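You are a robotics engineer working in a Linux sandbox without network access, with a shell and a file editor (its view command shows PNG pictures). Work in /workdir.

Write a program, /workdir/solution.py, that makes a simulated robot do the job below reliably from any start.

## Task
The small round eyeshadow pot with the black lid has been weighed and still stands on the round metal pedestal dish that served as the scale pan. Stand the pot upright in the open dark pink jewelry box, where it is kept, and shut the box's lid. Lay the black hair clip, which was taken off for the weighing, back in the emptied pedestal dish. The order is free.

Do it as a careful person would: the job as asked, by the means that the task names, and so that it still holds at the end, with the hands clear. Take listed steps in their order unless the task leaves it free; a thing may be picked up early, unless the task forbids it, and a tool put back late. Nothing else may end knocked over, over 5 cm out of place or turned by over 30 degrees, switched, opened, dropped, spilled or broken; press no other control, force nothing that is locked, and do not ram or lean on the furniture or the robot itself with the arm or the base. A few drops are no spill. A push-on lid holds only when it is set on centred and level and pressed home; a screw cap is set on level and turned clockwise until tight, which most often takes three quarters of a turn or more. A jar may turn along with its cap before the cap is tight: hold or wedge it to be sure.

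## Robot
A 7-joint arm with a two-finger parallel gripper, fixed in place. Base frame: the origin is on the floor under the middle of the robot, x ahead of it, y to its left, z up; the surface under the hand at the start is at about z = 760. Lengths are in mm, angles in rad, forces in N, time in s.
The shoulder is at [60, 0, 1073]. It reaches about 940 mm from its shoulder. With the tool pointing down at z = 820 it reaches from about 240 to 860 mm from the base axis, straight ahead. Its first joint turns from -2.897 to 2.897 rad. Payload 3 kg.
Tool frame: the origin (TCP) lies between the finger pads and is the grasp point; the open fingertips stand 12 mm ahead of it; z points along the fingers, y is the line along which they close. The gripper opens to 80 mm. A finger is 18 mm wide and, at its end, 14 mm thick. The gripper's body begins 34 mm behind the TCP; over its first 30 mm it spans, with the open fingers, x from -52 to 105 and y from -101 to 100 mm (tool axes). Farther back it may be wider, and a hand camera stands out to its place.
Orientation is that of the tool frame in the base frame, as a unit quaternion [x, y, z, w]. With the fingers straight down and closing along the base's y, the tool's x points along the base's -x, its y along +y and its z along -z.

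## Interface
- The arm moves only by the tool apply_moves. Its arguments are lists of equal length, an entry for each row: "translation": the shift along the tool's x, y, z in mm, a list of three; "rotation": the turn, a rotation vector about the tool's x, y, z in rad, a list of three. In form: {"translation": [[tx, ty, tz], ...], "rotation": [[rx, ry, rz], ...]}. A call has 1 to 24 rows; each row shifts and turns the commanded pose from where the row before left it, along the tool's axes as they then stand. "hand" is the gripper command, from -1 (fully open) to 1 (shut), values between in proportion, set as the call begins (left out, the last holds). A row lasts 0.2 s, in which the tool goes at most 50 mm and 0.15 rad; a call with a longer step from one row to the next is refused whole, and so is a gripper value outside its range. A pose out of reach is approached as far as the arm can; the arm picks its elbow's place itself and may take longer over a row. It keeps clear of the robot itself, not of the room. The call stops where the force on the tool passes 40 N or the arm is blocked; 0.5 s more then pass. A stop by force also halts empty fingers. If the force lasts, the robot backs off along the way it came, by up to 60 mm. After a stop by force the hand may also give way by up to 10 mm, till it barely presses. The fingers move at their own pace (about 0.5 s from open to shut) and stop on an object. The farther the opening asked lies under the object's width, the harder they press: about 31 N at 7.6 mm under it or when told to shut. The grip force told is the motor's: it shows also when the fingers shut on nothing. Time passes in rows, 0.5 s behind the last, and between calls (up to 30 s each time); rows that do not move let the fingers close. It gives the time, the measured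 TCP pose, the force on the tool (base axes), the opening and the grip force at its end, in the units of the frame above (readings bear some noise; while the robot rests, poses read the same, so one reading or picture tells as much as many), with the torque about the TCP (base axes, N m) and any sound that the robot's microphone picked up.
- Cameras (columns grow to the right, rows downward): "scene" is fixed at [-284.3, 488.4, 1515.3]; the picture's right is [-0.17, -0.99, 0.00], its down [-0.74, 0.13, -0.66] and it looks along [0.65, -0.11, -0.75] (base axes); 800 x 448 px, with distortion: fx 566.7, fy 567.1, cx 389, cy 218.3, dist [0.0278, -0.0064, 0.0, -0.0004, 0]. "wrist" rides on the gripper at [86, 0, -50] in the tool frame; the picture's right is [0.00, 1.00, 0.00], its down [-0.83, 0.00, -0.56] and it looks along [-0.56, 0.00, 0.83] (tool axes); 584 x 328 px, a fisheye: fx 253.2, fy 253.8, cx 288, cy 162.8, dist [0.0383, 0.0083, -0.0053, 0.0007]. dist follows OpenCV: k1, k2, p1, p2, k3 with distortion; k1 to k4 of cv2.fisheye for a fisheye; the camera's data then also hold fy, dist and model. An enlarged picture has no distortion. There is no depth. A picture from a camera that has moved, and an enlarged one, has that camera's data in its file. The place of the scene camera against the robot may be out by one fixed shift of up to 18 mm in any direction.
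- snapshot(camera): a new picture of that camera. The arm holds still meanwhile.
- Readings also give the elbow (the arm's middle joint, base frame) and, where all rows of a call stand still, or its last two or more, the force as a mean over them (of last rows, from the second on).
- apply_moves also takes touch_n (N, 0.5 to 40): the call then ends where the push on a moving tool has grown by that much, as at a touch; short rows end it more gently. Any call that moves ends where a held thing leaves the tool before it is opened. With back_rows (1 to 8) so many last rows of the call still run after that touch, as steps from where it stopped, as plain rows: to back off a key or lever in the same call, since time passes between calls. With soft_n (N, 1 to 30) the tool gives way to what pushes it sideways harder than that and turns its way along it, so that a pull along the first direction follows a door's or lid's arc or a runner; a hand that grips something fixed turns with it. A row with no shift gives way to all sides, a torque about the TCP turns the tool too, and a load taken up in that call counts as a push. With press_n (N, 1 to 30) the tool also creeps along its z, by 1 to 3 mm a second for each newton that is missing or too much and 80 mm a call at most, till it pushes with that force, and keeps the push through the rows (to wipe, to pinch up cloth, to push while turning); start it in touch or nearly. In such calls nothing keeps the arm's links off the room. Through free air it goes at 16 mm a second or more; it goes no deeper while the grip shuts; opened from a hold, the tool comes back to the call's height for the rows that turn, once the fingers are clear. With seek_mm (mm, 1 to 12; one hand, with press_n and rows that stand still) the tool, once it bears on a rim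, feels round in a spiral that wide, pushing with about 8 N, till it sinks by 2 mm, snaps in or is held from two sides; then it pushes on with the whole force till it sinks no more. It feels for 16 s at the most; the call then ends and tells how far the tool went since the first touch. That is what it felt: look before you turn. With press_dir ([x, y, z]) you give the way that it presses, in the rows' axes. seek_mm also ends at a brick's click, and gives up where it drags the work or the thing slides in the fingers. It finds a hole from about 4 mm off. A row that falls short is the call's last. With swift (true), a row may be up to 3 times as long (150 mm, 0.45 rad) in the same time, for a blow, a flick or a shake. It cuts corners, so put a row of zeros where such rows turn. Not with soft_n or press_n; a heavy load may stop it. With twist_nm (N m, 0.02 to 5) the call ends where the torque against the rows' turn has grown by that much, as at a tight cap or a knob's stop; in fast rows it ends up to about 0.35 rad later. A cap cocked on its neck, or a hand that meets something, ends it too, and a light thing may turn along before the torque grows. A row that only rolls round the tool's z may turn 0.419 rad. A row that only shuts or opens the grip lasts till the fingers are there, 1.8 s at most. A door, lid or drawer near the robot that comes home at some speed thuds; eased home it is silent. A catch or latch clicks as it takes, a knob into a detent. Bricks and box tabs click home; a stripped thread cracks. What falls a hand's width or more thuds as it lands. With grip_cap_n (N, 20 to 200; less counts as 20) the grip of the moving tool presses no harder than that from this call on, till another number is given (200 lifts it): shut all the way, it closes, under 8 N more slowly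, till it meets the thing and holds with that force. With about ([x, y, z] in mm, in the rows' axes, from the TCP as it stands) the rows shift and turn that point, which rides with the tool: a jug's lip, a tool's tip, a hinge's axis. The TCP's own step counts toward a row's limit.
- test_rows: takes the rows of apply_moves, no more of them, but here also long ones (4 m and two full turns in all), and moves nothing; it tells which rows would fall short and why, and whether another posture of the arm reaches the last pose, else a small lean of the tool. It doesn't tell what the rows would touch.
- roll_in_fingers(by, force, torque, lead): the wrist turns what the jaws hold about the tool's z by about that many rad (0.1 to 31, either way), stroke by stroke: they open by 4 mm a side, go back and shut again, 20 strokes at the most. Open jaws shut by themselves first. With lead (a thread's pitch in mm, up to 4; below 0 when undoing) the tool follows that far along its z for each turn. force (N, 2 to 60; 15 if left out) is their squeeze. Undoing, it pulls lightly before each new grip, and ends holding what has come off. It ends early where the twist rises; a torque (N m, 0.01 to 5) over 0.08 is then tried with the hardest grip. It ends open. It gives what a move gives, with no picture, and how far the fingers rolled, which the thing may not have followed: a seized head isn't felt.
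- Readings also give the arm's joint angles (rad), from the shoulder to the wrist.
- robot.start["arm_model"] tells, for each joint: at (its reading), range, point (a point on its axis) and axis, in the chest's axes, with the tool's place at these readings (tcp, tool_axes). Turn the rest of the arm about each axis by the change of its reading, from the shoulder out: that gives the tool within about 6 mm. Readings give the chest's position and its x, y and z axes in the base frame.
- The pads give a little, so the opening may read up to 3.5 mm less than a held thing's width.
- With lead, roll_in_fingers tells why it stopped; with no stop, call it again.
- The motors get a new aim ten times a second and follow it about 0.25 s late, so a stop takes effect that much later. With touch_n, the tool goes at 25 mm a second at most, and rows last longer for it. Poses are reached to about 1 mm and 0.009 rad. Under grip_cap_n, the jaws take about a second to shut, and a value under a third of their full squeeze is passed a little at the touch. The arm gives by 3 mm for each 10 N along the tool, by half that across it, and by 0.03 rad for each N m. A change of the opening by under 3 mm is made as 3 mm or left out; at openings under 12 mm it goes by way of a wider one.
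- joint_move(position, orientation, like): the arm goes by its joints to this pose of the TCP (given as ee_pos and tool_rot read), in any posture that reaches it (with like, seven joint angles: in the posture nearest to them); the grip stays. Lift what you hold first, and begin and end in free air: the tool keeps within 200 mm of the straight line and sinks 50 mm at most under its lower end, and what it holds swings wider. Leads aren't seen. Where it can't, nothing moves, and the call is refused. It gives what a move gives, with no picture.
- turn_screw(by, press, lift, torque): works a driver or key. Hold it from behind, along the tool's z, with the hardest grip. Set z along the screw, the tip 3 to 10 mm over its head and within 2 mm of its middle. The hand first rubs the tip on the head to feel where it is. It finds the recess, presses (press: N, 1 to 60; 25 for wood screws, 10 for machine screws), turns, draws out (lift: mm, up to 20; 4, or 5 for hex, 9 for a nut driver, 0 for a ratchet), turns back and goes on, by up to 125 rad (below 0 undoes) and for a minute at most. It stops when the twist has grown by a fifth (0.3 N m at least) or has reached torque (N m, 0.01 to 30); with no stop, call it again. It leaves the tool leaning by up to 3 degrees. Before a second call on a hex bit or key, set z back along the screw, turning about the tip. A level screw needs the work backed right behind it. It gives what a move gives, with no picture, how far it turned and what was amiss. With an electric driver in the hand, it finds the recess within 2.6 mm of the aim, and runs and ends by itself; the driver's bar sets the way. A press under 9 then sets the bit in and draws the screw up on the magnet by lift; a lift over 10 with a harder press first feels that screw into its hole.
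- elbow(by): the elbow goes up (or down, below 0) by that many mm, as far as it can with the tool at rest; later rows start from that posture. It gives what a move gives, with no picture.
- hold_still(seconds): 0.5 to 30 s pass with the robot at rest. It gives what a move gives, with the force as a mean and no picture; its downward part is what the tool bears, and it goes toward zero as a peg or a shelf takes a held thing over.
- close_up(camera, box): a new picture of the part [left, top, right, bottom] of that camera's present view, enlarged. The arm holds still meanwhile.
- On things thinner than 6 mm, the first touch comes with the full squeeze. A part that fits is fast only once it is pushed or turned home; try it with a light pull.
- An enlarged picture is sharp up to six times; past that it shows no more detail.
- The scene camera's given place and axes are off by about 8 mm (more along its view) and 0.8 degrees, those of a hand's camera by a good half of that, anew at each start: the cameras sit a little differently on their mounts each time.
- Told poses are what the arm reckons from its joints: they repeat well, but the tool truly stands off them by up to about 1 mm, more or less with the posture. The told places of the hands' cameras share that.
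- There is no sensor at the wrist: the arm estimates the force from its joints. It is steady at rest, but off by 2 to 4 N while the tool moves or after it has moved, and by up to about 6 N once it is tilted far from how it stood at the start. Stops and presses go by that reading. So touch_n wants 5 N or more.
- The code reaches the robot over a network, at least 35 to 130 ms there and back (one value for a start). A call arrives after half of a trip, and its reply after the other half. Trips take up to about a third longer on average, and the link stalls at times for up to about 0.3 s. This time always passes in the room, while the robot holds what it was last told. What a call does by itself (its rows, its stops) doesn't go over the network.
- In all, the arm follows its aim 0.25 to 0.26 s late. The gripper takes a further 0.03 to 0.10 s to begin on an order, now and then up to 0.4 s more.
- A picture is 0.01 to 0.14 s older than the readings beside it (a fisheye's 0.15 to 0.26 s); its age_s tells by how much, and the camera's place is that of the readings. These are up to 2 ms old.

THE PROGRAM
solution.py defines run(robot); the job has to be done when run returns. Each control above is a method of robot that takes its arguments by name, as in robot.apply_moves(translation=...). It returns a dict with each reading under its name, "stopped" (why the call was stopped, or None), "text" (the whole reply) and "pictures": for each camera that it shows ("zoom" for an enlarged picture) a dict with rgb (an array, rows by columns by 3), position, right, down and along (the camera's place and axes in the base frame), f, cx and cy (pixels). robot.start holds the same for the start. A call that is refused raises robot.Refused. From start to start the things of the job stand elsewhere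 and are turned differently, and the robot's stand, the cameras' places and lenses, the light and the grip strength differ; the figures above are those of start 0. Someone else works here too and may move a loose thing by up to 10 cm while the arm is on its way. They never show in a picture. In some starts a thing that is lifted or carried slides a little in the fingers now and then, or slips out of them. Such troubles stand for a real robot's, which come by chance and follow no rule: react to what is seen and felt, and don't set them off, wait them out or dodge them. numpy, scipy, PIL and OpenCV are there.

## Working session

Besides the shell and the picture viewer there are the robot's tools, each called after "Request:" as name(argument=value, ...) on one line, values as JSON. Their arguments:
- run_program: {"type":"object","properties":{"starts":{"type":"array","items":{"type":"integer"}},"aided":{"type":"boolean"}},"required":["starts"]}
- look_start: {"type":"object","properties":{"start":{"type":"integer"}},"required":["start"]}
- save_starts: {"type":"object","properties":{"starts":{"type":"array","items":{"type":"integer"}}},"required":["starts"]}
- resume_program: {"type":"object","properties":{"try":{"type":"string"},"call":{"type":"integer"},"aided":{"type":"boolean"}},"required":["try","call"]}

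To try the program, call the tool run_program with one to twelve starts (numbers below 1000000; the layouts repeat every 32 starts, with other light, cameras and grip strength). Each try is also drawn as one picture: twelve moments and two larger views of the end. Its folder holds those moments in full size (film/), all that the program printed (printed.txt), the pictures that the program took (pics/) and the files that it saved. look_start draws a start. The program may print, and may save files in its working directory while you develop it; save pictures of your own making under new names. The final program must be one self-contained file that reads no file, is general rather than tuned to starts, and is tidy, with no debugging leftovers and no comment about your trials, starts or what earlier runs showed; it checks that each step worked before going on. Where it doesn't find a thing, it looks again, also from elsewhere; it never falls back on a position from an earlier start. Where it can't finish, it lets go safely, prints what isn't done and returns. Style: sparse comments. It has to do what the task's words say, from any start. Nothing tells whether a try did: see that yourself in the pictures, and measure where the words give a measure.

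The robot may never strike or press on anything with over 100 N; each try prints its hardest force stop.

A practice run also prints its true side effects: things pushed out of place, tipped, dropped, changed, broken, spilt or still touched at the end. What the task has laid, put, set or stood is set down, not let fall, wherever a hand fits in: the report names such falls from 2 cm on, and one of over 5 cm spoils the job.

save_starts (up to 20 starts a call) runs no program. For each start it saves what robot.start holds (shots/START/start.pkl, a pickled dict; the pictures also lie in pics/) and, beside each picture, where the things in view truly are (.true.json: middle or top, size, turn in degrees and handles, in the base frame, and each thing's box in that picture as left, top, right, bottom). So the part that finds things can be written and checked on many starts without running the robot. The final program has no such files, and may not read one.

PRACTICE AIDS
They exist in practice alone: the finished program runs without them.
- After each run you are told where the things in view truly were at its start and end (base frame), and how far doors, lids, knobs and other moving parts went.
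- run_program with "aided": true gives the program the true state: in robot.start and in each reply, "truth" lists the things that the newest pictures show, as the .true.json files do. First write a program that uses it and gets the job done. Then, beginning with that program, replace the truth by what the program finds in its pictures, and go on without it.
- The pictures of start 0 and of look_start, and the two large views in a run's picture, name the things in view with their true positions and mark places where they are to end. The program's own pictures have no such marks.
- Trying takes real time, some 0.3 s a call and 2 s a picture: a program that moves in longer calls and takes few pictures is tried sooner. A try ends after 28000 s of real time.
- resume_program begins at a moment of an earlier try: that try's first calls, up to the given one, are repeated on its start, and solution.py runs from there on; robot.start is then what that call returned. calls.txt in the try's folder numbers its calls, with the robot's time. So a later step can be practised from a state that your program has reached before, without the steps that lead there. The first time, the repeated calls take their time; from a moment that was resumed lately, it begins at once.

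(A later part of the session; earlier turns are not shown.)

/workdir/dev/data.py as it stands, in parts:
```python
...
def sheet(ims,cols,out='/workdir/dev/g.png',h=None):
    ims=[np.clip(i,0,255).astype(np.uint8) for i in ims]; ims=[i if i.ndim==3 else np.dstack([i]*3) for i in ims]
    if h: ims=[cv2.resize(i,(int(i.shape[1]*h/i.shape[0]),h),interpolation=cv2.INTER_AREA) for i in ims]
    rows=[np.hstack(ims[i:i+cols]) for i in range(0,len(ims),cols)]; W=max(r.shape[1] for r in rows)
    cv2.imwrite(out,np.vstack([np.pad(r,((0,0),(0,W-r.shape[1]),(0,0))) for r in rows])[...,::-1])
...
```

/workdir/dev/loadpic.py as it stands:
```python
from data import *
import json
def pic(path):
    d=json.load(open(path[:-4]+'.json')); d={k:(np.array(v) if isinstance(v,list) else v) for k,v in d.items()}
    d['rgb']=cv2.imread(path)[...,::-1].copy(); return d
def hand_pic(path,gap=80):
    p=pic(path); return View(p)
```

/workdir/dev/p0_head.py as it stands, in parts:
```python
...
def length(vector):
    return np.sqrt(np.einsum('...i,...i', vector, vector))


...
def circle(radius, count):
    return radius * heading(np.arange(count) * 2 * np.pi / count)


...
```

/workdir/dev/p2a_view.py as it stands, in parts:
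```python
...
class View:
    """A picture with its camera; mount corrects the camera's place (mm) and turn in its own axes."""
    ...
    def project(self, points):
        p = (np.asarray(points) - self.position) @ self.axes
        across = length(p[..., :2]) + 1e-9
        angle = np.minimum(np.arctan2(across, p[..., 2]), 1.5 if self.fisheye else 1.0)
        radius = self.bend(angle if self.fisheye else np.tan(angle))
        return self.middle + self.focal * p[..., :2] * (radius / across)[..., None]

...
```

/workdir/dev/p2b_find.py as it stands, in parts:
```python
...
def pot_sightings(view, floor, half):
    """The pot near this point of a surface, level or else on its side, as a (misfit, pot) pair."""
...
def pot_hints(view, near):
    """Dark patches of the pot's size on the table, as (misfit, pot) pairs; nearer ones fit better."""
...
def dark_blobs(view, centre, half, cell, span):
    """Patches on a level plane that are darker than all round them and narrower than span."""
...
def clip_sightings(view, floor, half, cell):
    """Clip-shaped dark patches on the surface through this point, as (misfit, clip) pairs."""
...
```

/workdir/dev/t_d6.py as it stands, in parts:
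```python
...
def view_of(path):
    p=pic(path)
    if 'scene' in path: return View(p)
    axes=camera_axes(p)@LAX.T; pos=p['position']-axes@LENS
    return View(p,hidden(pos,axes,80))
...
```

View /workdir/dev/g.png

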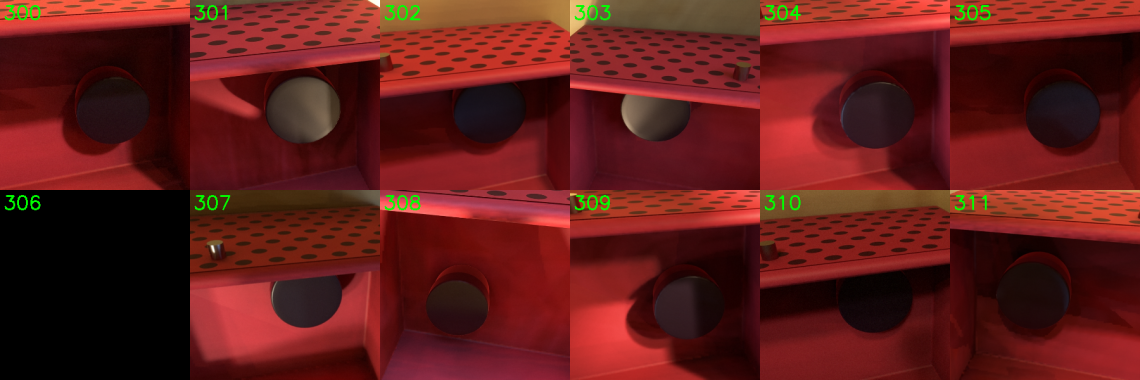

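Request:
run_program(starts=[312,313,314,315,316,317,318,319,320,321,322,323])

```text
start 312: the program ran to its end; ended at 191 s after 101 calls; force stops 1, the hardest at 40 N; side effects: none; picture: runs/046_start312/film.png
truly, at the start (base frame, mm): eyeshadow pot middle [630.0, -10.0, 844.0], turned -90.0 degrees; case top [611.0, 288.0, 765.0], turned -73.0 degrees; jewelry box lid middle [694.0, 313.0, 910.0], turned to 100.0 degrees (shut 0.0, open 100.0); hair clip middle [450.0, 43.0, 764.0], turned -2.0 degrees; clip stand top [630.0, -10.0, 834.0], turned -90.0 degrees
truly, at the end (base frame, mm): jewelry box lid middle [611.0, 288.0, 854.0], turned to -0.0 degrees (shut 0.0, open 100.0); hair clip middle [630.0, -11.0, 838.0], turned 110.0 degrees; clip stand top [630.0, -10.0, 834.0], turned -90.0 degrees; black hair clip arm middle [630.0, -11.0, 840.0], turned to -0.0 degrees (shut 0.0, open 24.0); pedestal dish middle [630.0, -10.0, 807.0], turned -90.0 degrees; mirror head middle [928.0, -166.0, 1088.0], turned to -0.0 degrees (shut 0.0, open 180.0); bangle middle [850.0, 120.0, 765.0], turned -90.0 degrees; mirror light knob middle [862.0, -171.0, 790.0], turned to 0.0 degrees (shut 0.0, open 120.0); jewelry box middle [608.0, 287.0, 802.0], turned -73.0 degrees; makeup mirror middle [928.0, -166.0, 929.0], turned -90.0 degrees; paper tissue middle [817.0, -267.0, 762.0], its own corners [[759.0, -202.0, 762.0], [731.0, -291.0, 760.0], [874.0, -336.0, 760.0], [902.0, -240.0, 760.0]], 100% lying open
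truly, parts that move: jewelry box lid turns from 0 (shut) to 100 (open) degrees: 100 at the start, -0 to 100 on the way, -0 at the end; black hair clip arm turns from 0 (shut) to 24 (open) degrees: -0 at the start, -0 to -0 on the way, -0 at the end; mirror head turns from 0 (shut) to 180 (open) degrees: -0 at the start, -0 to -0 on the way, -0 at the end; mirror light knob turns from 0 (shut) to 120 (open) degrees: 0 at the start, 0 to 0 on the way, 0 at the end; gold hair clip arm turns from 0 (shut) to 24 (open) degrees: -0 at the start, -0 to -0 on the way, -0 at the end
lay_clip: the fingers did not get hold of the thing
lay_clip: the arm stopped on its way (stopped in row 10: the held thing left the tool; the commanded pose is now the measured one)

start 313: the program ran to its end; ended at 169 s after 82 calls; force stops 0; side effects: none; picture: runs/046_start313/film.png
truly, at the start (base frame, mm): eyeshadow pot middle [420.0, 415.0, 844.0], turned -45.0 degrees; jewelry box lid middle [53.0, 508.0, 910.0], turned to 100.0 degrees (shut 0.0, open 100.0); hair clip middle [259.0, 414.0, 764.0], turned -135.0 degrees; clip stand top [420.0, 415.0, 834.0], turned -45.0 degrees; jewelry box middle [73.0, 596.0, 802.0], turned 168.0 degrees
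truly, at the end (base frame, mm): jewelry box lid middle [72.0, 593.0, 854.0], turned to -0.0 degrees (shut 0.0, open 100.0); hair clip middle [416.0, 412.0, 838.0], turned -135.0 degrees; clip stand top [420.0, 414.0, 834.0], turned -45.0 degrees; black hair clip arm middle [416.0, 412.0, 840.0], turned to -0.0 degrees (shut 0.0, open 24.0); pedestal dish middle [420.0, 414.0, 807.0], turned -45.0 degrees; bangle middle [483.0, 662.0, 765.0], turned -45.0 degrees; mirror light knob middle [695.0, 524.0, 790.0], turned to 0.0 degrees (shut 0.0, open 120.0); paper tissue middle [731.0, 425.0, 762.0], its own corners [[644.0, 429.0, 762.0], [687.0, 347.0, 760.0], [820.0, 417.0, 760.0], [772.0, 504.0, 760.0]], 100% lying open; makeup mirror middle [738.0, 575.0, 929.0], turned -45.0 degrees; swatch card middle [724.0, 287.0, 760.0], turned -39.0 degrees
truly, parts that move: jewelry box lid turns from 0 (shut) to 100 (open) degrees: 100 at the start, -0 to 100 on the way, -0 at the end; black hair clip arm turns from 0 (shut) to 24 (open) degrees: -0 at the start, -0 to -0 on the way, -0 at the end; mirror head turns from 0 (shut) to 180 (open) degrees: -0 at the start, -0 to -0 on the way, -0 at the end; mirror light knob turns from 0 (shut) to 120 (open) degrees: 0 at the start, 0 to 0 on the way, 0 at the end; palette lid turns from 0 (shut) to 135 (open) degrees: -0 at the start, -0 to -0 on the way, -0 at the end

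start 314: the program ran to its end; ended at 146 s after 72 calls; force stops 0; side effects: none; picture: runs/046_start314/film.png
truly, at the start (base frame, mm): eyeshadow pot middle [590.0, -42.0, 844.0], turned -90.0 degrees; case top [596.0, 421.0, 765.0], turned 104.0 degrees; jewelry box lid middle [512.0, 401.0, 910.0], turned to 100.0 degrees (shut 0.0, open 100.0); hair clip middle [492.0, 277.0, 764.0], turned 30.0 degrees; clip stand top [590.0, -42.0, 834.0], turned -90.0 degrees; black hair clip arm middle [492.0, 277.0, 766.0], turned to -0.0 degrees (shut 0.0, open 24.0); jewelry box middle [599.0, 422.0, 802.0], turned 104.0 degrees
truly, at the end (base frame, mm): jewelry box lid middle [596.0, 421.0, 854.0], turned to -0.0 degrees (shut 0.0, open 100.0); hair clip middle [590.0, -44.0, 838.0], turned 44.0 degrees; clip stand top [590.0, -42.0, 834.0], turned -90.0 degrees; black hair clip arm middle [590.0, -44.0, 840.0], turned to -0.0 degrees (shut 0.0, open 24.0); pedestal dish middle [590.0, -42.0, 807.0], turned -90.0 degrees; mirror head middle [928.0, -116.0, 1088.0], turned to -0.0 degrees (shut 0.0, open 180.0); bangle middle [810.0, 88.0, 765.0], turned -90.0 degrees; mirror light knob middle [862.0, -121.0, 790.0], turned to 0.0 degrees (shut 0.0, open 120.0); paper tissue middle [817.0, -217.0, 762.0], its own corners [[759.0, -152.0, 762.0], [731.0, -241.0, 760.0], [874.0, -286.0, 760.0], [902.0, -190.0, 760.0]], 100% lying open; swatch card middle [715.0, -310.0, 760.0], turned -84.0 degrees; makeup mirror middle [928.0, -116.0, 929.0], turned -90.0 degrees
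truly, parts that move: jewelry box lid turns from 0 (shut) to 100 (open) degrees: 100 at the start, -0 to 100 on the way, -0 at the end; black hair clip arm turns from 0 (shut) to 24 (open) degrees: -0 at the start, -0 to -0 on the way, -0 at the end; mirror head turns from 0 (shut) to 180 (open) degrees: -0 at the start, -0 to -0 on the way, -0 at the end; mirror light knob turns from 0 (shut) to 120 (open) degrees: 0 at the start, 0 to 0 on the way, 0 at the end

start 315: the program ran to its end; ended at 166 s after 78 calls; force stops 0; side effects: none; picture: runs/046_start315/film.png
truly, at the start (base frame, mm): eyeshadow pot middle [392.0, 449.0, 844.0], turned -45.0 degrees; case top [34.0, 759.0, 765.0], turned 8.0 degrees; jewelry box lid middle [21.0, 845.0, 910.0], turned to 100.0 degrees (shut 0.0, open 100.0); hair clip middle [375.0, 317.0, 764.0], turned -101.0 degrees; clip stand top [392.0, 449.0, 834.0], turned -45.0 degrees; eyeshadow pot lid middle [392.0, 449.0, 854.0], turned -45.0 degrees; pedestal dish middle [392.0, 449.0, 807.0], turned -45.0 degrees; black hair clip arm middle [375.0, 318.0, 766.0], turned to -0.0 degrees (shut 0.0, open 24.0)
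truly, at the end (base frame, mm): jewelry box lid middle [34.0, 759.0, 854.0], turned to -0.0 degrees (shut 0.0, open 100.0); hair clip middle [395.0, 447.0, 838.0], turned -86.0 degrees; clip stand top [392.0, 449.0, 834.0], turned -45.0 degrees; black hair clip arm middle [395.0, 447.0, 840.0], turned to -0.0 degrees (shut 0.0, open 24.0); pedestal dish middle [392.0, 449.0, 807.0], turned -45.0 degrees; bangle middle [456.0, 697.0, 765.0], turned -45.0 degrees; mirror head middle [774.0, 610.0, 1088.0], turned to -0.0 degrees (shut 0.0, open 180.0); mirror light knob middle [730.0, 559.0, 790.0], turned to 0.0 degrees (shut 0.0, open 120.0)
truly, parts that move: jewelry box lid turns from 0 (shut) to 100 (open) degrees: 100 at the start, -0 to 100 on the way, -0 at the end; black hair clip arm turns from 0 (shut) to 24 (open) degrees: -0 at the start, -0 to -0 on the way, -0 at the end; mirror light knob turns from 0 (shut) to 120 (open) degrees: 0 at the start, 0 to 0 on the way, 0 at the end; mirror head turns from 0 (shut) to 180 (open) degrees: -0 at the start, -0 to -0 on the way, -0 at the end

start 316: the program ran to its end; ended at 206 s after 106 calls; force stops 0; side effects: none; picture: runs/046_start316/film.png
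truly, at the start (base frame, mm): eyeshadow pot middle [458.0, 376.0, 844.0], turned -45.0 degrees; case top [200.0, 654.0, 765.0], turned -99.0 degrees; jewelry box lid middle [286.0, 640.0, 910.0], turned to 100.0 degrees (shut 0.0, open 100.0); hair clip middle [270.0, 450.0, 764.0], turned 64.0 degrees; clip stand top [458.0, 376.0, 834.0], turned -45.0 degrees; eyeshadow pot lid middle [458.0, 376.0, 854.0], turned -45.0 degrees; pedestal dish middle [458.0, 376.0, 807.0], turned -45.0 degrees; black hair clip arm middle [270.0, 450.0, 766.0], turned to -0.0 degrees (shut 0.0, open 24.0)
truly, at the end (base frame, mm): jewelry box lid middle [200.0, 654.0, 854.0], turned to -0.0 degrees (shut 0.0, open 100.0); hair clip middle [458.0, 375.0, 838.0], turned 48.0 degrees; clip stand top [458.0, 376.0, 834.0], turned -45.0 degrees; black hair clip arm middle [458.0, 375.0, 840.0], turned to -0.0 degrees (shut 0.0, open 24.0); pedestal dish middle [458.0, 376.0, 807.0], turned -45.0 degrees; mirror head middle [774.0, 539.0, 1088.0], turned to -0.0 degrees (shut 0.0, open 180.0); bangle middle [522.0, 624.0, 765.0], turned -45.0 degrees; mirror light knob middle [730.0, 489.0, 790.0], turned to 0.0 degrees (shut 0.0, open 120.0); paper tissue middle [766.0, 389.0, 762.0], its own corners [[679.0, 394.0, 762.0], [723.0, 311.0, 760.0], [856.0, 381.0, 760.0], [808.0, 468.0, 760.0]], 100% lying open; makeup mirror middle [774.0, 539.0, 929.0], turned -45.0 degrees; swatch card middle [760.0, 251.0, 760.0], turned -39.0 degrees
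truly, parts that move: jewelry box lid turns from 0 (shut) to 100 (open) degrees: 100 at the start, -0 to 100 on the way, -0 at the end; black hair clip arm turns from 0 (shut) to 24 (open) degrees: -0 at the start, -0 to -0 on the way, -0 at the end; mirror head turns from 0 (shut) to 180 (open) degrees: -0 at the start, -0 to -0 on the way, -0 at the end; mirror light knob turns from 0 (shut) to 120 (open) degrees: 0 at the start, 0 to 0 on the way, 0 at the end; palette lid turns from 0 (shut) to 135 (open) degrees: -0 at the start, -0 to -0 on the way, -0 at the end
stow_pot: the arm stopped on its way (stopped in row 5: the held thing left the tool; the commanded pose is now the measured one)
stow_pot: the thing slipped out of the fingers
stow_pot: the arm stopped on its way (stopped in row 5: the held thing left the tool; the commanded pose is now the measured one)

start 317: the program ran to its end; ended at 167 s after 73 calls; force stops 0; side effects: none; picture: runs/046_start317/film.png
truly, at the start (base frame, mm): eyeshadow pot middle [492.0, 413.0, 844.0], turned -45.0 degrees; case top [99.0, 790.0, 765.0], turned 117.0 degrees; jewelry box lid middle [22.0, 751.0, 910.0], turned to 100.0 degrees (shut 0.0, open 100.0); hair clip middle [323.0, 349.0, 764.0], turned 149.0 degrees; clip stand top [492.0, 413.0, 834.0], turned -45.0 degrees
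truly, at the end (base frame, mm): jewelry box lid middle [100.0, 790.0, 854.0], turned to -0.0 degrees (shut 0.0, open 100.0); hair clip middle [493.0, 412.0, 838.0], turned 134.0 degrees; clip stand top [492.0, 413.0, 834.0], turned -45.0 degrees; black hair clip arm middle [493.0, 412.0, 840.0], turned to -0.0 degrees (shut 0.0, open 24.0); pedestal dish middle [492.0, 413.0, 807.0], turned -45.0 degrees; mirror head middle [773.0, 610.0, 1088.0], turned to -0.0 degrees (shut 0.0, open 180.0); mirror light knob middle [730.0, 560.0, 790.0], turned to 0.0 degrees (shut 0.0, open 120.0); bangle middle [556.0, 661.0, 765.0], turned -45.0 degrees; paper tissue middle [766.0, 460.0, 762.0], its own corners [[679.0, 465.0, 762.0], [723.0, 382.0, 760.0], [856.0, 452.0, 760.0], [807.0, 539.0, 760.0]], 100% lying open; swatch card middle [760.0, 322.0, 760.0], turned -39.0 degrees; makeup mirror middle [773.0, 610.0, 929.0], turned -45.0 degrees
truly, parts that move: jewelry box lid turns from 0 (shut) to 100 (open) degrees: 100 at the start, -0 to 100 on the way, -0 at the end; black hair clip arm turns from 0 (shut) to 24 (open) degrees: -0 at the start, -0 to -0 on the way, -0 at the end; mirror head turns from 0 (shut) to 180 (open) degrees: -0 at the start, -0 to -0 on the way, -0 at the end; mirror light knob turns from 0 (shut) to 120 (open) degrees: 0 at the start, 0 to 0 on the way, 0 at the end

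start 318: the program ran to its end; ended at 149 s after 73 calls; force stops 0; side effects: none; picture: runs/046_start318/film.png
truly, at the start (base frame, mm): eyeshadow pot middle [607.0, 90.0, 844.0], turned -90.0 degrees; jewelry box lid middle [613.0, 530.0, 910.0], turned to 100.0 degrees (shut 0.0, open 100.0); hair clip middle [533.0, 331.0, 764.0], turned -58.0 degrees; clip stand top [607.0, 90.0, 834.0], turned -90.0 degrees
truly, at the end (base frame, mm): jewelry box lid middle [559.0, 598.0, 854.0], turned to -0.0 degrees (shut 0.0, open 100.0); hair clip middle [611.0, 90.0, 838.0], turned -44.0 degrees; clip stand top [607.0, 90.0, 834.0], turned -90.0 degrees; black hair clip arm middle [610.0, 90.0, 840.0], turned to -0.0 degrees (shut 0.0, open 24.0); pedestal dish middle [607.0, 90.0, 807.0], turned -90.0 degrees; bangle middle [827.0, 220.0, 765.0], turned -90.0 degrees
truly, parts that move: jewelry box lid turns from 0 (shut) to 100 (open) degrees: 100 at the start, -0 to 100 on the way, -0 at the end; black hair clip arm turns from 0 (shut) to 24 (open) degrees: -0 at the start, -0 to -0 on the way, -0 at the end

start 319: the program ran to its end; ended at 1636 s after 810 calls; force stops 0; side effects: cream pot was dropped, not set down; eyeshadow pot was let fall 11 cm into its place; picture: runs/046_start319/film.png
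truly, at the start (base frame, mm): eyeshadow pot middle [479.0, 426.0, 844.0], turned -45.0 degrees; case top [250.0, 742.0, 765.0], turned 36.0 degrees; jewelry box lid middle [199.0, 812.0, 910.0], turned to 100.0 degrees (shut 0.0, open 100.0); hair clip middle [400.0, 537.0, 764.0], turned -57.0 degrees; clip stand top [479.0, 426.0, 834.0], turned -45.0 degrees
truly, at the end (base frame, mm): eyeshadow pot middle [288.0, 654.0, 770.0], turned 37.0 degrees; case top [250.0, 742.0, 765.0], turned 36.0 degrees; jewelry box lid middle [199.0, 812.0, 910.0], turned to 100.0 degrees (shut 0.0, open 100.0); hair clip middle [400.0, 537.0, 764.0], turned -57.0 degrees; clip stand top [479.0, 426.0, 834.0], turned -45.0 degrees
truly, parts that move: jewelry box lid turns from 0 (shut) to 100 (open) degrees: 100 at the start, 100 to 100 on the way, 100 at the end; black hair clip arm turns from 0 (shut) to 24 (open) degrees: -0 at the start, -0 to -0 on the way, -0 at the end; mirror head turns from 0 (shut) to 180 (open) degrees: -0 at the start, -0 to -0 on the way, -0 at the end; mirror light knob turns from 0 (shut) to 120 (open) degrees: 0 at the start, 0 to 0 on the way, 0 at the end; palette lid turns from 0 (shut) to 135 (open) degrees: -0 at the start, -0 to -0 on the way, -0 at the end; gold hair clip arm turns from 0 (shut) to 24 (open) degrees: -0 at the start, -0 to -0 on the way, -0 at the end
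stow_pot: the arm stopped on its way (stopped in row 15: the held thing left the tool; the commanded pose is now the measured one)
stow_pot: the pot is not in sight
stow_pot: the pot is not in sight
stow_pot: the pot is not in sight
stow_pot: the pot is not in sight
stow_pot: the pot is not in sight
stow_pot: the pot is not in sight
stow_pot: the pot is not in sight
stow_pot: the pot is not in sight
stow_pot: the pot is not in sight
stow_pot: the pot is not in sight
stow_pot: the pot is not in sight
stow_pot: the pot is not in sight
stow_pot: the pot is not in sight
stow_pot: the pot is not in sight
stow_pot: the pot is not in sight
Not done: the pot is not in the box.
Not done: the box's lid is not shut.
Not done: the clip is not in the dish.

start 320: the program ran to its end; ended at 142 s after 72 calls; force stops 0; side effects: none; picture: runs/046_start320/film.png
truly, at the start (base frame, mm): eyeshadow pot middle [426.0, 408.0, 844.0], turned -45.0 degrees; case top [195.0, 546.0, 765.0], turned 68.0 degrees; jewelry box lid middle [115.0, 578.0, 910.0], turned to 100.0 degrees (shut 0.0, open 100.0); hair clip middle [319.0, 291.0, 764.0], turned -162.0 degrees; clip stand top [426.0, 408.0, 834.0], turned -45.0 degrees; eyeshadow pot lid middle [426.0, 408.0, 854.0], turned -45.0 degrees; jewelry box middle [198.0, 545.0, 802.0], turned 68.0 degrees; pedestal dish middle [426.0, 408.0, 807.0], turned -45.0 degrees; black hair clip arm middle [319.0, 291.0, 766.0], turned to -0.0 degrees (shut 0.0, open 24.0); mirror head middle [703.0, 610.0, 1088.0], turned to -0.0 degrees (shut 0.0, open 180.0); bangle middle [490.0, 655.0, 765.0], turned -45.0 degrees
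truly, at the end (base frame, mm): jewelry box lid middle [195.0, 546.0, 854.0], turned to -0.0 degrees (shut 0.0, open 100.0); hair clip middle [423.0, 406.0, 838.0], turned -163.0 degrees; clip stand top [427.0, 408.0, 834.0], turned -45.0 degrees; black hair clip arm middle [423.0, 406.0, 840.0], turned to -0.0 degrees (shut 0.0, open 24.0); pedestal dish middle [427.0, 408.0, 807.0], turned -45.0 degrees; mirror head middle [703.0, 610.0, 1088.0], turned to -0.0 degrees (shut 0.0, open 180.0); jewelry box middle [198.0, 545.0, 802.0], turned 68.0 degrees; mirror light knob middle [660.0, 559.0, 790.0], turned to 0.0 degrees (shut 0.0, open 120.0); bangle middle [490.0, 655.0, 765.0], turned -45.0 degrees; paper tissue middle [696.0, 460.0, 762.0], its own corners [[609.0, 464.0, 762.0], [652.0, 382.0, 760.0], [785.0, 452.0, 760.0], [737.0, 539.0, 760.0]], 100% lying open; swatch card middle [689.0, 322.0, 760.0], turned -39.0 degrees; makeup mirror middle [703.0, 610.0, 929.0], turned -45.0 degrees
truly, parts that move: jewelry box lid turns from 0 (shut) to 100 (open) degrees: 100 at the start, -0 to 100 on the way, -0 at the end; black hair clip arm turns from 0 (shut) to 24 (open) degrees: -0 at the start, -0 to -0 on the way, -0 at the end; mirror head turns from 0 (shut) to 180 (open) degrees: -0 at the start, -0 to -0 on the way, -0 at the end; mirror light knob turns from 0 (shut) to 120 (open) degrees: 0 at the start, 0 to 0 on the way, 0 at the end; palette lid turns from 0 (shut) to 135 (open) degrees: -0 at the start, -0 to -0 on the way, -0 at the end

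start 321: the program ran to its end; ended at 150 s after 75 calls; force stops 0; side effects: none; picture: runs/046_start321/film.png
truly, at the start (base frame, mm): eyeshadow pot middle [440.0, 427.0, 844.0], turned -45.0 degrees; case top [97.0, 718.0, 765.0], turned -42.0 degrees; jewelry box lid middle [155.0, 782.0, 910.0], turned to 100.0 degrees (shut 0.0, open 100.0); hair clip middle [421.0, 562.0, 764.0], turned -117.0 degrees; clip stand top [440.0, 427.0, 834.0], turned -45.0 degrees; eyeshadow pot lid middle [440.0, 427.0, 854.0], turned -45.0 degrees; pedestal dish middle [440.0, 427.0, 807.0], turned -45.0 degrees
truly, at the end (base frame, mm): jewelry box lid middle [96.0, 718.0, 854.0], turned to -0.0 degrees (shut 0.0, open 100.0); hair clip middle [442.0, 426.0, 838.0], turned -177.0 degrees; clip stand top [440.0, 427.0, 834.0], turned -45.0 degrees; black hair clip arm middle [442.0, 426.0, 840.0], turned to -0.0 degrees (shut 0.0, open 24.0); pedestal dish middle [440.0, 427.0, 807.0], turned -45.0 degrees; bangle middle [504.0, 674.0, 765.0], turned -45.0 degrees
truly, parts that move: jewelry box lid turns from 0 (shut) to 100 (open) degrees: 100 at the start, -0 to 100 on the way, -0 at the end; black hair clip arm turns from 0 (shut) to 24 (open) degrees: -0 at the start, -0 to -0 on the way, -0 at the end; mirror light knob turns from 0 (shut) to 120 (open) degrees: 0 at the start, 0 to 0 on the way, 0 at the end

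start 322: the program ran to its end; ended at 184 s after 93 calls; force stops 0; side effects: none; picture: runs/046_start322/film.png
truly, at the start (base frame, mm): eyeshadow pot middle [540.0, -55.0, 844.0], turned -90.0 degrees; case top [515.0, 352.0, 765.0], turned 118.0 degrees; jewelry box lid middle [438.0, 311.0, 910.0], turned to 100.0 degrees (shut 0.0, open 100.0); hair clip middle [427.0, -77.0, 764.0], turned 147.0 degrees; clip stand top [540.0, -55.0, 834.0], turned -90.0 degrees; jewelry box middle [518.0, 353.0, 802.0], turned 118.0 degrees
truly, at the end (base frame, mm): jewelry box lid middle [515.0, 352.0, 854.0], turned to -0.0 degrees (shut 0.0, open 100.0); hair clip middle [541.0, -56.0, 838.0], turned 113.0 degrees; clip stand top [540.0, -55.0, 834.0], turned -90.0 degrees; black hair clip arm middle [541.0, -56.0, 840.0], turned to -0.0 degrees (shut 0.0, open 24.0); pedestal dish middle [540.0, -55.0, 807.0], turned -90.0 degrees; mirror head middle [878.0, -166.0, 1088.0], turned to -0.0 degrees (shut 0.0, open 180.0); bangle middle [760.0, 75.0, 765.0], turned -90.0 degrees; mirror light knob middle [812.0, -171.0, 790.0], turned to 0.0 degrees (shut 0.0, open 120.0); paper tissue middle [767.0, -267.0, 762.0], its own corners [[709.0, -202.0, 762.0], [681.0, -291.0, 760.0], [824.0, -336.0, 760.0], [852.0, -240.0, 760.0]], 100% lying open; makeup mirror middle [878.0, -166.0, 929.0], turned -90.0 degrees; swatch card middle [665.0, -360.0, 760.0], turned -84.0 degrees
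truly, parts that move: jewelry box lid turns from 0 (shut) to 100 (open) degrees: 100 at the start, -0 to 100 on the way, -0 at the end; black hair clip arm turns from 0 (shut) to 24 (open) degrees: -0 at the start, -0 to -0 on the way, -0 at the end; mirror head turns from 0 (shut) to 180 (open) degrees: -0 at the start, -0 to -0 on the way, -0 at the end; mirror light knob turns from 0 (shut) to 120 (open) degrees: 0 at the start, 0 to 0 on the way, 0 at the end; palette lid turns from 0 (shut) to 135 (open) degrees: -0 at the start, -0 to -0 on the way, -0 at the end
lay_clip: the fingers did not get hold of the thing

start 323: the program ran to its end; ended at 224 s after 111 calls; force stops 0; side effects: none; picture: runs/046_start323/film.png
truly, at the start (base frame, mm): eyeshadow pot middle [496.0, 409.0, 844.0], turned -45.0 degrees; case top [359.0, 513.0, 765.0], turned -141.0 degrees; jewelry box lid middle [413.0, 446.0, 910.0], turned to 100.0 degrees (shut 0.0, open 100.0); hair clip middle [129.0, 544.0, 764.0], turned 4.0 degrees; clip stand top [496.0, 409.0, 834.0], turned -45.0 degrees; eyeshadow pot lid middle [496.0, 409.0, 854.0], turned -45.0 degrees; pedestal dish middle [496.0, 409.0, 807.0], turned -45.0 degrees
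truly, at the end (base frame, mm): jewelry box lid middle [358.0, 513.0, 854.0], turned to -0.0 degrees (shut 0.0, open 100.0); hair clip middle [494.0, 408.0, 838.0], turned 5.0 degrees; clip stand top [496.0, 409.0, 834.0], turned -45.0 degrees; black hair clip arm middle [494.0, 408.0, 840.0], turned to -0.0 degrees (shut 0.0, open 24.0); pedestal dish middle [496.0, 409.0, 807.0], turned -45.0 degrees; jewelry box middle [357.0, 515.0, 802.0], turned -141.0 degrees; mirror head middle [774.0, 610.0, 1088.0], turned to -0.0 degrees (shut 0.0, open 180.0); mirror light knob middle [730.0, 559.0, 790.0], turned to 0.0 degrees (shut 0.0, open 120.0); bangle middle [559.0, 657.0, 765.0], turned -45.0 degrees; paper tissue middle [766.0, 460.0, 762.0], its own corners [[679.0, 464.0, 762.0], [723.0, 382.0, 760.0], [856.0, 452.0, 760.0], [808.0, 539.0, 760.0]], 100% lying open; swatch card middle [760.0, 322.0, 760.0], turned -39.0 degrees; makeup mirror middle [774.0, 610.0, 929.0], turned -45.0 degrees
truly, parts that move: jewelry box lid turns from 0 (shut) to 100 (open) degrees: 100 at the start, -0 to 100 on the way, -0 at the end; black hair clip arm turns from 0 (shut) to 24 (open) degrees: -0 at the start, -0 to -0 on the way, -0 at the end; mirror head turns from 0 (shut) to 180 (open) degrees: -0 at the start, -0 to -0 on the way, -0 at the end; mirror light knob turns from 0 (shut) to 120 (open) degrees: 0 at the start, 0 to 0 on the way, 0 at the end; palette lid turns from 0 (shut) to 135 (open) degrees: -0 at the start, -0 to -0 on the way, -0 at the end
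lay_clip: the clip is not in sight
```

View /workdir/runs/046_start319/film.png

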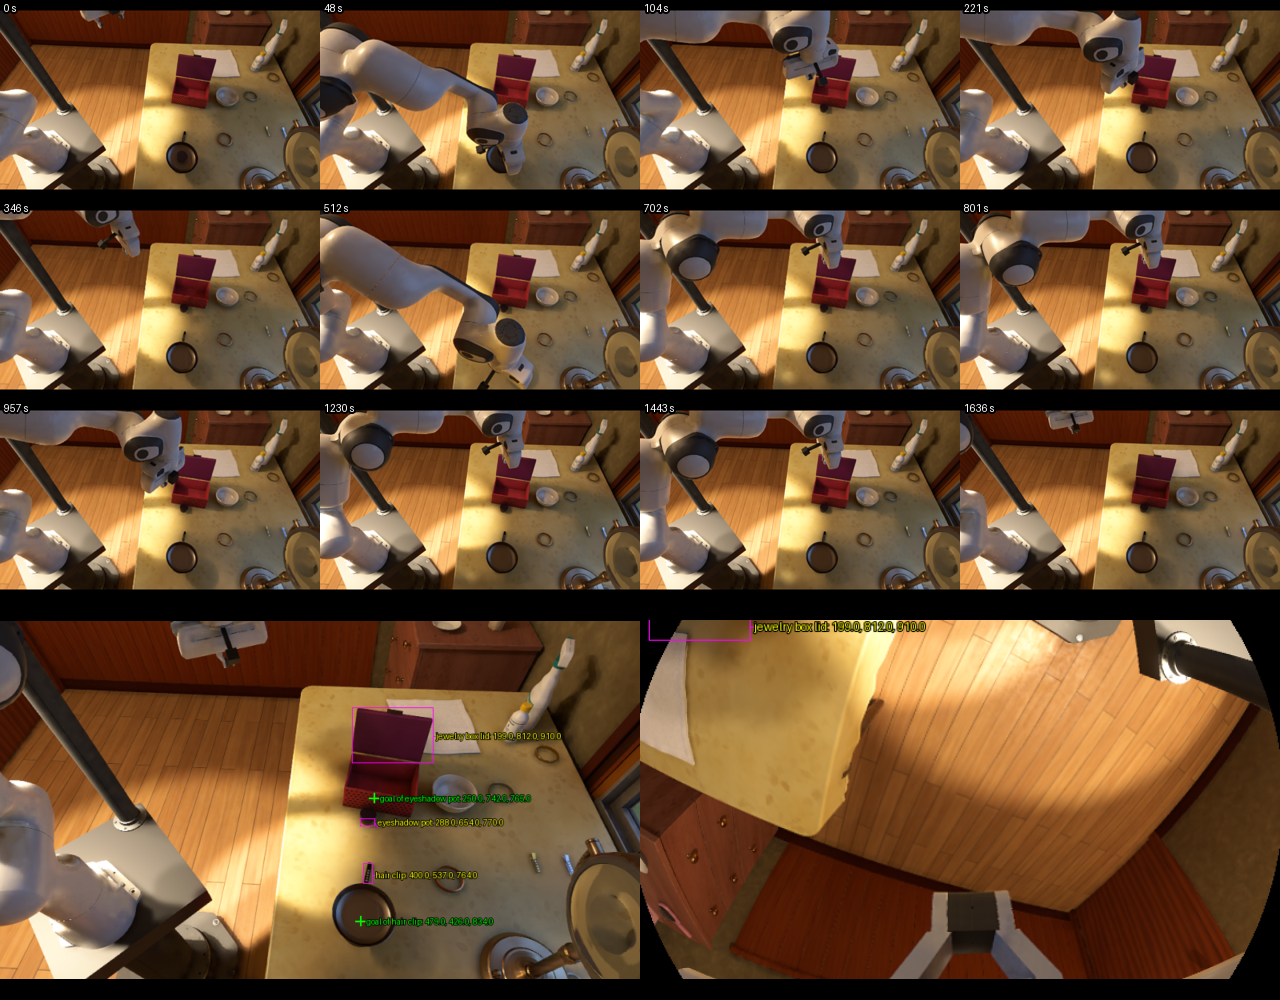

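```bash
cd /workdir; awk '{printf "%s:%.1f%s ", $1, $2-p, substr($4,1,1); p=$2}' runs/046_start319/calls.txt | cut -c1-900; echo; ls runs/046_start319/pics | grep png | head -50 | tr '\n' ' '; echo; awk '{printf "%s:%.1f%s ", $1, $2-p, substr($4,1,1); p=$2}' runs/046_start323/calls.txt | cut -c400-; ls runs/046_start323/pics | grep png | tail -30 | tr '\n' ' '
```

```text
1:2.8j 2:0.2s 3:0.1s 4:0.5s 5:0.1s 6:4.7a 7:0.0s 8:4.8a 9:0.1c 10:3.5a 11:0.1c 12:3.4a 13:0.1c 14:3.5a 15:0.1c 16:4.3a 17:0.1s 18:4.7a 19:0.1c 20:2.4a 21:2.1a 22:0.1c 23:3.9a 24:2.6a 25:1.4a 26:1.8a 27:4.8a 28:1.4a 29:4.3a 30:0.0c 31:4.5a 32:0.1s 33:0.7c 34:0.9s 35:0.1s 36:3.5a 37:0.1c 38:3.8a 39:0.1c 40:3.2a 41:0.0c 42:3.9a 43:0.1c 44:3.1a 45:0.1c 46:5.6a 47:0.1c 48:2.2a 49:0.1c 50:4.7a 51:0.1s 52:4.3a 53:0.1c 54:4.6a 55:0.1s 56:3.5a 57:0.1c 58:5.9a 59:1.6a 60:0.1s 61:4.2a 62:0.1c 63:5.3a 64:0.1s 65:3.3a 66:0.2c 67:5.3a 68:0.1s 69:5.8a 70:0.8a 71:0.1c 72:3.9a 73:0.1c 74:6.1a 75:1.5a 76:0.1s 77:5.6a 78:1.6a 79:0.1s 80:5.6a 81:0.8a 82:0.1c 83:4.5a 84:0.1s 85:0.5c 86:0.8s 87:0.1s 88:3.3a 89:0.1c 90:3.7a 91:0.1c 92:3.0a 93:0.1c 94:3.8a 95:0.2c 96:3.0a 97:0.1c 98:5.4a 99:0.1c 100:2.2a 101:0.1c 102:4.8a 103:0.0s 104:4.3a 105:0.1c 106:4.5a 107:0.1s 108:3.5a 109:0.1c 110:6.0a 111:1.6a 112:0.0s 

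000_scene.png 000_wrist.png 002_scene.png 003_wrist.png 004_scene.png 005_wrist.png 007_wrist.png 010_zoom.png 012_zoom.png 015_zoom.png 017_zoom.png 020_wrist.png 022_zoom.png 026_zoom.png 037_zoom.png 040_wrist.png 041_zoom.png 042_scene.png 043_wrist.png 045_zoom.png 048_zoom.png 050_zoom.png 053_zoom.png 055_zoom.png 058_zoom.png 060_zoom.png 063_wrist.png 065_zoom.png 068_wrist.png 070_zoom.png 074_wrist.png 076_zoom.png 079_wrist.png 082_zoom.png 084_wrist.png 088_zoom.png 090_zoom.png 094_wrist.png 098_wrist.png 101_zoom.png 104_wrist.png 105_zoom.png 106_scene.png 107_wrist.png 109_zoom.png 111_zoom.png 114_zoom.png 116_zoom.png 118_zoom.png 121_zoom.png 
52:1.0a 53:1.0a 54:2.2a 55:1.0a 56:0.2s 57:0.1s 58:3.8a 59:0.1c 60:4.2a 61:0.0s 62:3.7a 63:0.0c 64:1.9a 65:2.7a 66:0.1c 67:5.1a 68:3.3a 69:1.4a 70:1.8a 71:5.4a 72:0.1c 73:2.7a 74:3.6a 75:1.4a 76:1.8a 77:2.6a 78:0.1c 79:0.1s 80:0.1s 81:3.9a 82:0.1s 83:3.5a 84:0.1c 85:4.1a 86:0.2c 87:4.9a 88:0.1s 89:5.8a 90:1.6a 91:0.1s 92:3.6a 93:0.1s 94:4.4a 95:0.1s 96:5.3a 97:0.1c 98:5.6a 99:1.6a 100:0.1c 101:5.6a 102:2.5a 103:0.1s 104:3.6a 105:0.1c 106:5.6a 107:2.4a 108:0.1s 109:5.8a 110:0.8a 111:0.1c 
035_wrist.png 042_zoom.png 044_wrist.png 048_wrist.png 050_wrist.png 059_wrist.png 061_wrist.png 071_scene.png 072_wrist.png 074_zoom.png 077_wrist.png 079_zoom.png 083_zoom.png 091_zoom.png 098_zoom.png 099_scene.png 100_wrist.png 102_wrist.png 104_zoom.png 107_zoom.png 109_wrist.png 113_wrist.png 115_wrist.png 118_wrist.png 120_zoom.png 124_zoom.png 127_wrist.png 130_zoom.png 133_wrist.png 137_zoom.png 
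```

```bash
cd /workdir/dev; cat > t_p6.py <<'E'
from t_d6 import *
R='/workdir/runs/046_start319/pics/'; ims=[]
for f in ('040_wrist','041_zoom','063_wrist','068_wrist','074_wrist'):
    v=view_of(R+f+'.png'); im=v.rgb.astype(np.uint8).copy()
    q=v.project(np.array([288,654,785.])); cv2.circle(im,q.round().astype(int).tolist(),2,(0,255,0),-1); ims.append(im)
for f in ('098','137'): ims.append(pic(f'/workdir/runs/046_start323/pics/{f}_zoom.png')['rgb'])
sheet(ims,3,h=300)
E
python3 t_p6.py; cat t_pot5.py | head -50; ls ../runs | tr '\n' ' ' | sed 's/_start/:/g' | cut -c1-1500
```

```text
from t_pot3 import *
import data
P=dict(a=12.3,ra=22.,b=1.5,rb=22.,c=-12.3,rc=20.8,sl=21.5,sb=21.5,t=.07,h=22.)
def edges(pot,eye):
    sight, spokes = eye - pot.centre, pot.ring(1.0, 28)
    side = np.cross(pot.up, sight) / length(np.cross(pot.up, sight))
    points = [pot.centre + step * pot.up + sign * (P['sl'] if step>0 else P['sb']) * side for step in (-9, -3, 4, 9) for sign in (-1, 1)]
    ways = [pot.up] * len(points)
    for step, radius in ((P['a'],P['ra']), (P['b'],P['rb']), (P['c'],P['rc'])):
        seen = spokes[(spokes @ sight > 30) | ((abs(step)>5)&(step * (sight @ pot.up) > 400))]
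        points += [*(pot.centre + step * pot.up + radius * seen)]
        ways += [*np.cross(pot.up, seen)]
    return np.array(points), np.array(ways)
PotSearch.match.__globals__['pot_edges']=edges
S=[]; seen=set()
for kind,n,v,fl,half,pot in C:
    if pot is not None and not pot.level and not (n.startswith('107/d') and n[5] in '3456'):
        S.append((PotSearch(v,np.r_[pot.centre[:2],fl[2]],4),pot,fl[2]))
def score():
    o=[]
    for s,pot,z in S:
        y=np.arctan2(pot.up[1],pot.up[0])
        o.append(s.best([Pot(np.r_[pot.centre[:2],z+P['h']],heading(y+d)*np.cos(P['t'])+np.sin(P['t'])*Z) for d in np.radians(np.arange(-6,7,3))],3,.5)[0])
    return np.mean(o),np.min(o)
best=score(); print(len(S),best)
for it in range(3):
  for k in P:
    st={'t':.02}.get(k,.4)
    for d in (st,-st):
        while True:
            P[k]+=d; s=score()
            if s[0]>best[0]+1e-3: best=s
            else: P[k]-=d; break
  print(best,{k:round(v,2) for k,v in P.items()},flush=True)
003:0 004:0 005:7 006:25 007:25 007:8 008:9 009:9 010:13 010:25 010:26 011:13 011:25 012:15 012:29 012:4 013:9 014:12 014:15 014:18 014:20 014:27 014:29 014:3 014:4 016:9 017:9 018:100 018:101 018:102 018:103 018:104 018:105 019:106 019:107 019:108 019:109 019:110 019:111 019:112 019:134 020:105 020:109 020:134 021:107 021:108 021:109 021:110 021:134 022:106 022:107 022:112 022:125 023:0 023:10 023:12 023:6 024:0 025:0 026:1 026:17 026:20 026:22 026:26 026:28 027:20 028:2 028:20 028:26 028:27 028:30 029:18 029:21 029:24 029:31 030:19 030:3 030:31 031:25 031:31 032:160 032:161 032:163 032:179 032:183 032:185 032:187 032:189 032:190 032:191 033:162 033:177 033:178 033:180 033:181 033:199 033:206 033:219 035:219 036:11 037:11 038:219 038:27 038:31 039:182 039:184 039:186 039:188 039:215 039:231 039:238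 039:251 040:300 040:301 040:302 040:303 040:304 040:305 040:306 040:307 040:308 040:309 040:310 040:311 041:301 041:304 041:306 042:301 043:301 044:301 045:301 046:312 046:313 046:314 046:315 046:316 046:317 046:318 046:319 046:320 046:321 046:322 046:323 
```

View /workdir/dev/g.png

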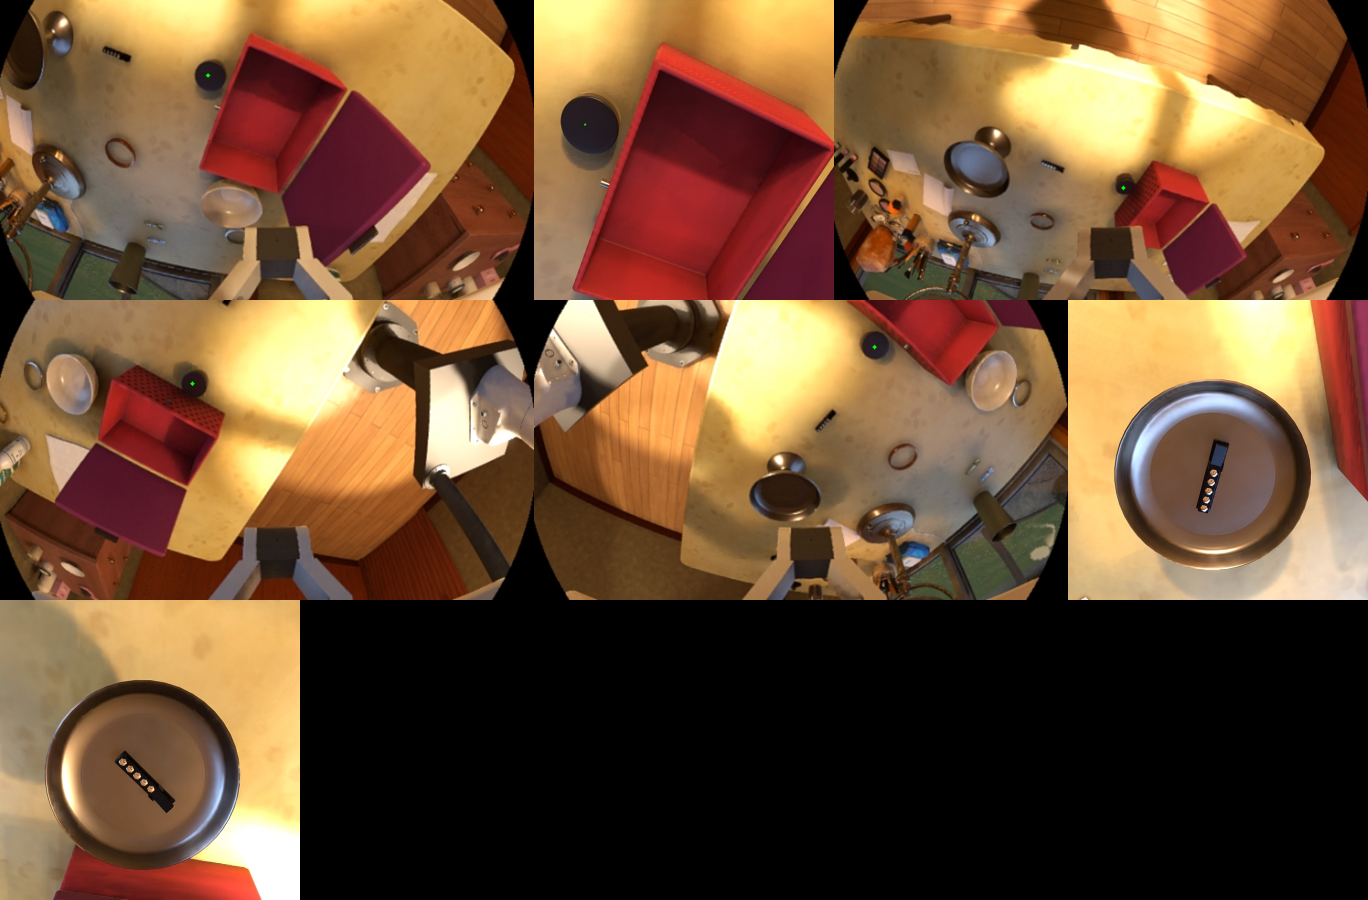

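```bash
cd /workdir/dev; cat > t_p7.py <<'E'
from t_d6 import *
np.set_printoptions(precision=2,suppress=True)
R='/workdir/runs/046_start319/pics/'; t=np.array([288,654,760.])
for f in ('040_wrist','042_scene','043_wrist','063_wrist','068_wrist','074_wrist'):
    v=view_of(R+f+'.png')
    print(f,[[(round(m,2),round(length((p.centre-t)[:2]))) for m,p in pot_hints(v,c)] for c in (np.array([479,426,760.]),t+[30,-20,0])])
print(list(pot_sightings(view_of(R+'041_zoom.png'),t,50)))
v=View(pic('/workdir/runs/046_start323/pics/098_zoom.png')); fl=np.array([496,409,834.])
for b in dark_blobs(v,fl+3.5*Z,70,.6,30): print(b)
print(list(clip_sightings(v,fl,70,.6)))
E
python3 t_p7.py; cat t_clip2.py
```

```text
040_wrist [[], [(np.float64(-0.92), 4), (np.float64(-0.45), 72), (np.float64(-0.31), 163), (np.float64(-0.02), 234)]]
042_scene [[(np.float64(-0.26), 410), (np.float64(-0.37), 197)], [(np.float64(-0.25), 197), (np.float64(-0.39), 72), (np.float64(-0.64), 23), (np.float64(-0.23), 134), (np.float64(-0.3), 130), (np.float64(-0.19), 209)]]
043_wrist [[], [(np.float64(-0.92), 4), (np.float64(-0.45), 71), (np.float64(-0.31), 163), (np.float64(-0.03), 234)]]
063_wrist [[(np.float64(-0.84), 311), (np.float64(-0.52), 396), (np.float64(-0.79), 264), (np.float64(-0.55), 282), (np.float64(-0.51), 314)], [(np.float64(-0.34), 311), (np.float64(-0.4), 264), (np.float64(-0.28), 283), (np.float64(-0.39), 82), (np.float64(-0.67), 5), (np.float64(-0.42), 114), (np.float64(-0.28), 173)]]
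068_wrist [[(np.float64(-0.24), 316)], [(np.float64(-0.36), 75), (np.float64(-0.71), 9), (np.float64(-0.28), 113), (np.float64(-0.32), 107), (np.float64(-0.2), 199)]]
074_wrist [[(np.float64(-0.38), 432), (np.float64(-0.17), 477), (np.float64(-0.13), 462), (np.float64(-0.37), 345)], [(np.float64(-0.16), 265), (np.float64(-0.83), 6)]]
[(np.float32(0.2179485), Pot(centre=array([285.6, 657.2, 772.5]), up=array([0., 0., 1.])))]
Blob(centre=array([505.85, 404.47, 837.5 ]), yaw=np.float64(0.08314123439356215), long=np.float64(37.520983886718746), wide=np.float64(10.86338539123535), fill=np.float64(0.8945530294382055), contrast=np.float32(1.1851848))
Blob(centre=array([463.99, 453.18, 837.5 ]), yaw=np.float64(0.6666927512342101), long=np.float64(50.4437255859375), wide=np.float64(9.21255054473877), fill=np.float64(0.45714056708765366), contrast=np.float32(1.1059985))
Blob(centre=array([505.76, 404.37, 837.5 ]), yaw=np.float64(0.07304056345867774), long=np.float64(37.240264892578125), wide=np.float64(10.735517120361328), fill=np.float64(0.8633669823904657), contrast=np.float32(1.2101877))
Blob(centre=array([442.75, 387.77, 837.5 ]), yaw=np.float64(1.8643852693150766), long=np.float64(31.620849609375), wide=np.float64(6.644308090209961), fill=np.float64(0.6938785713461798), contrast=np.float32(1.0995088))
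[]
from data import *
def one(a):
    n,sc,wr,T,s=a; t=np.array(truth(n%32)['hair clip']['centre']); o=str(n)
    for v in (sc,wr):
        F=list(clip_sightings(v,np.array([350,400,760.]),520,1.5))
        g=[f[0] for f in F if length(f[1].centre-t)<50]; w=[f[0] for f in F if length(f[1].centre-t)>=50]
        o+=f' {min(g,default=9):.1f}/{min(w,default=9):.1f}'
    return o
from multiprocessing import Pool
with Pool(2) as p: print(' | '.join(p.map(one,starts(range(52)))))
```

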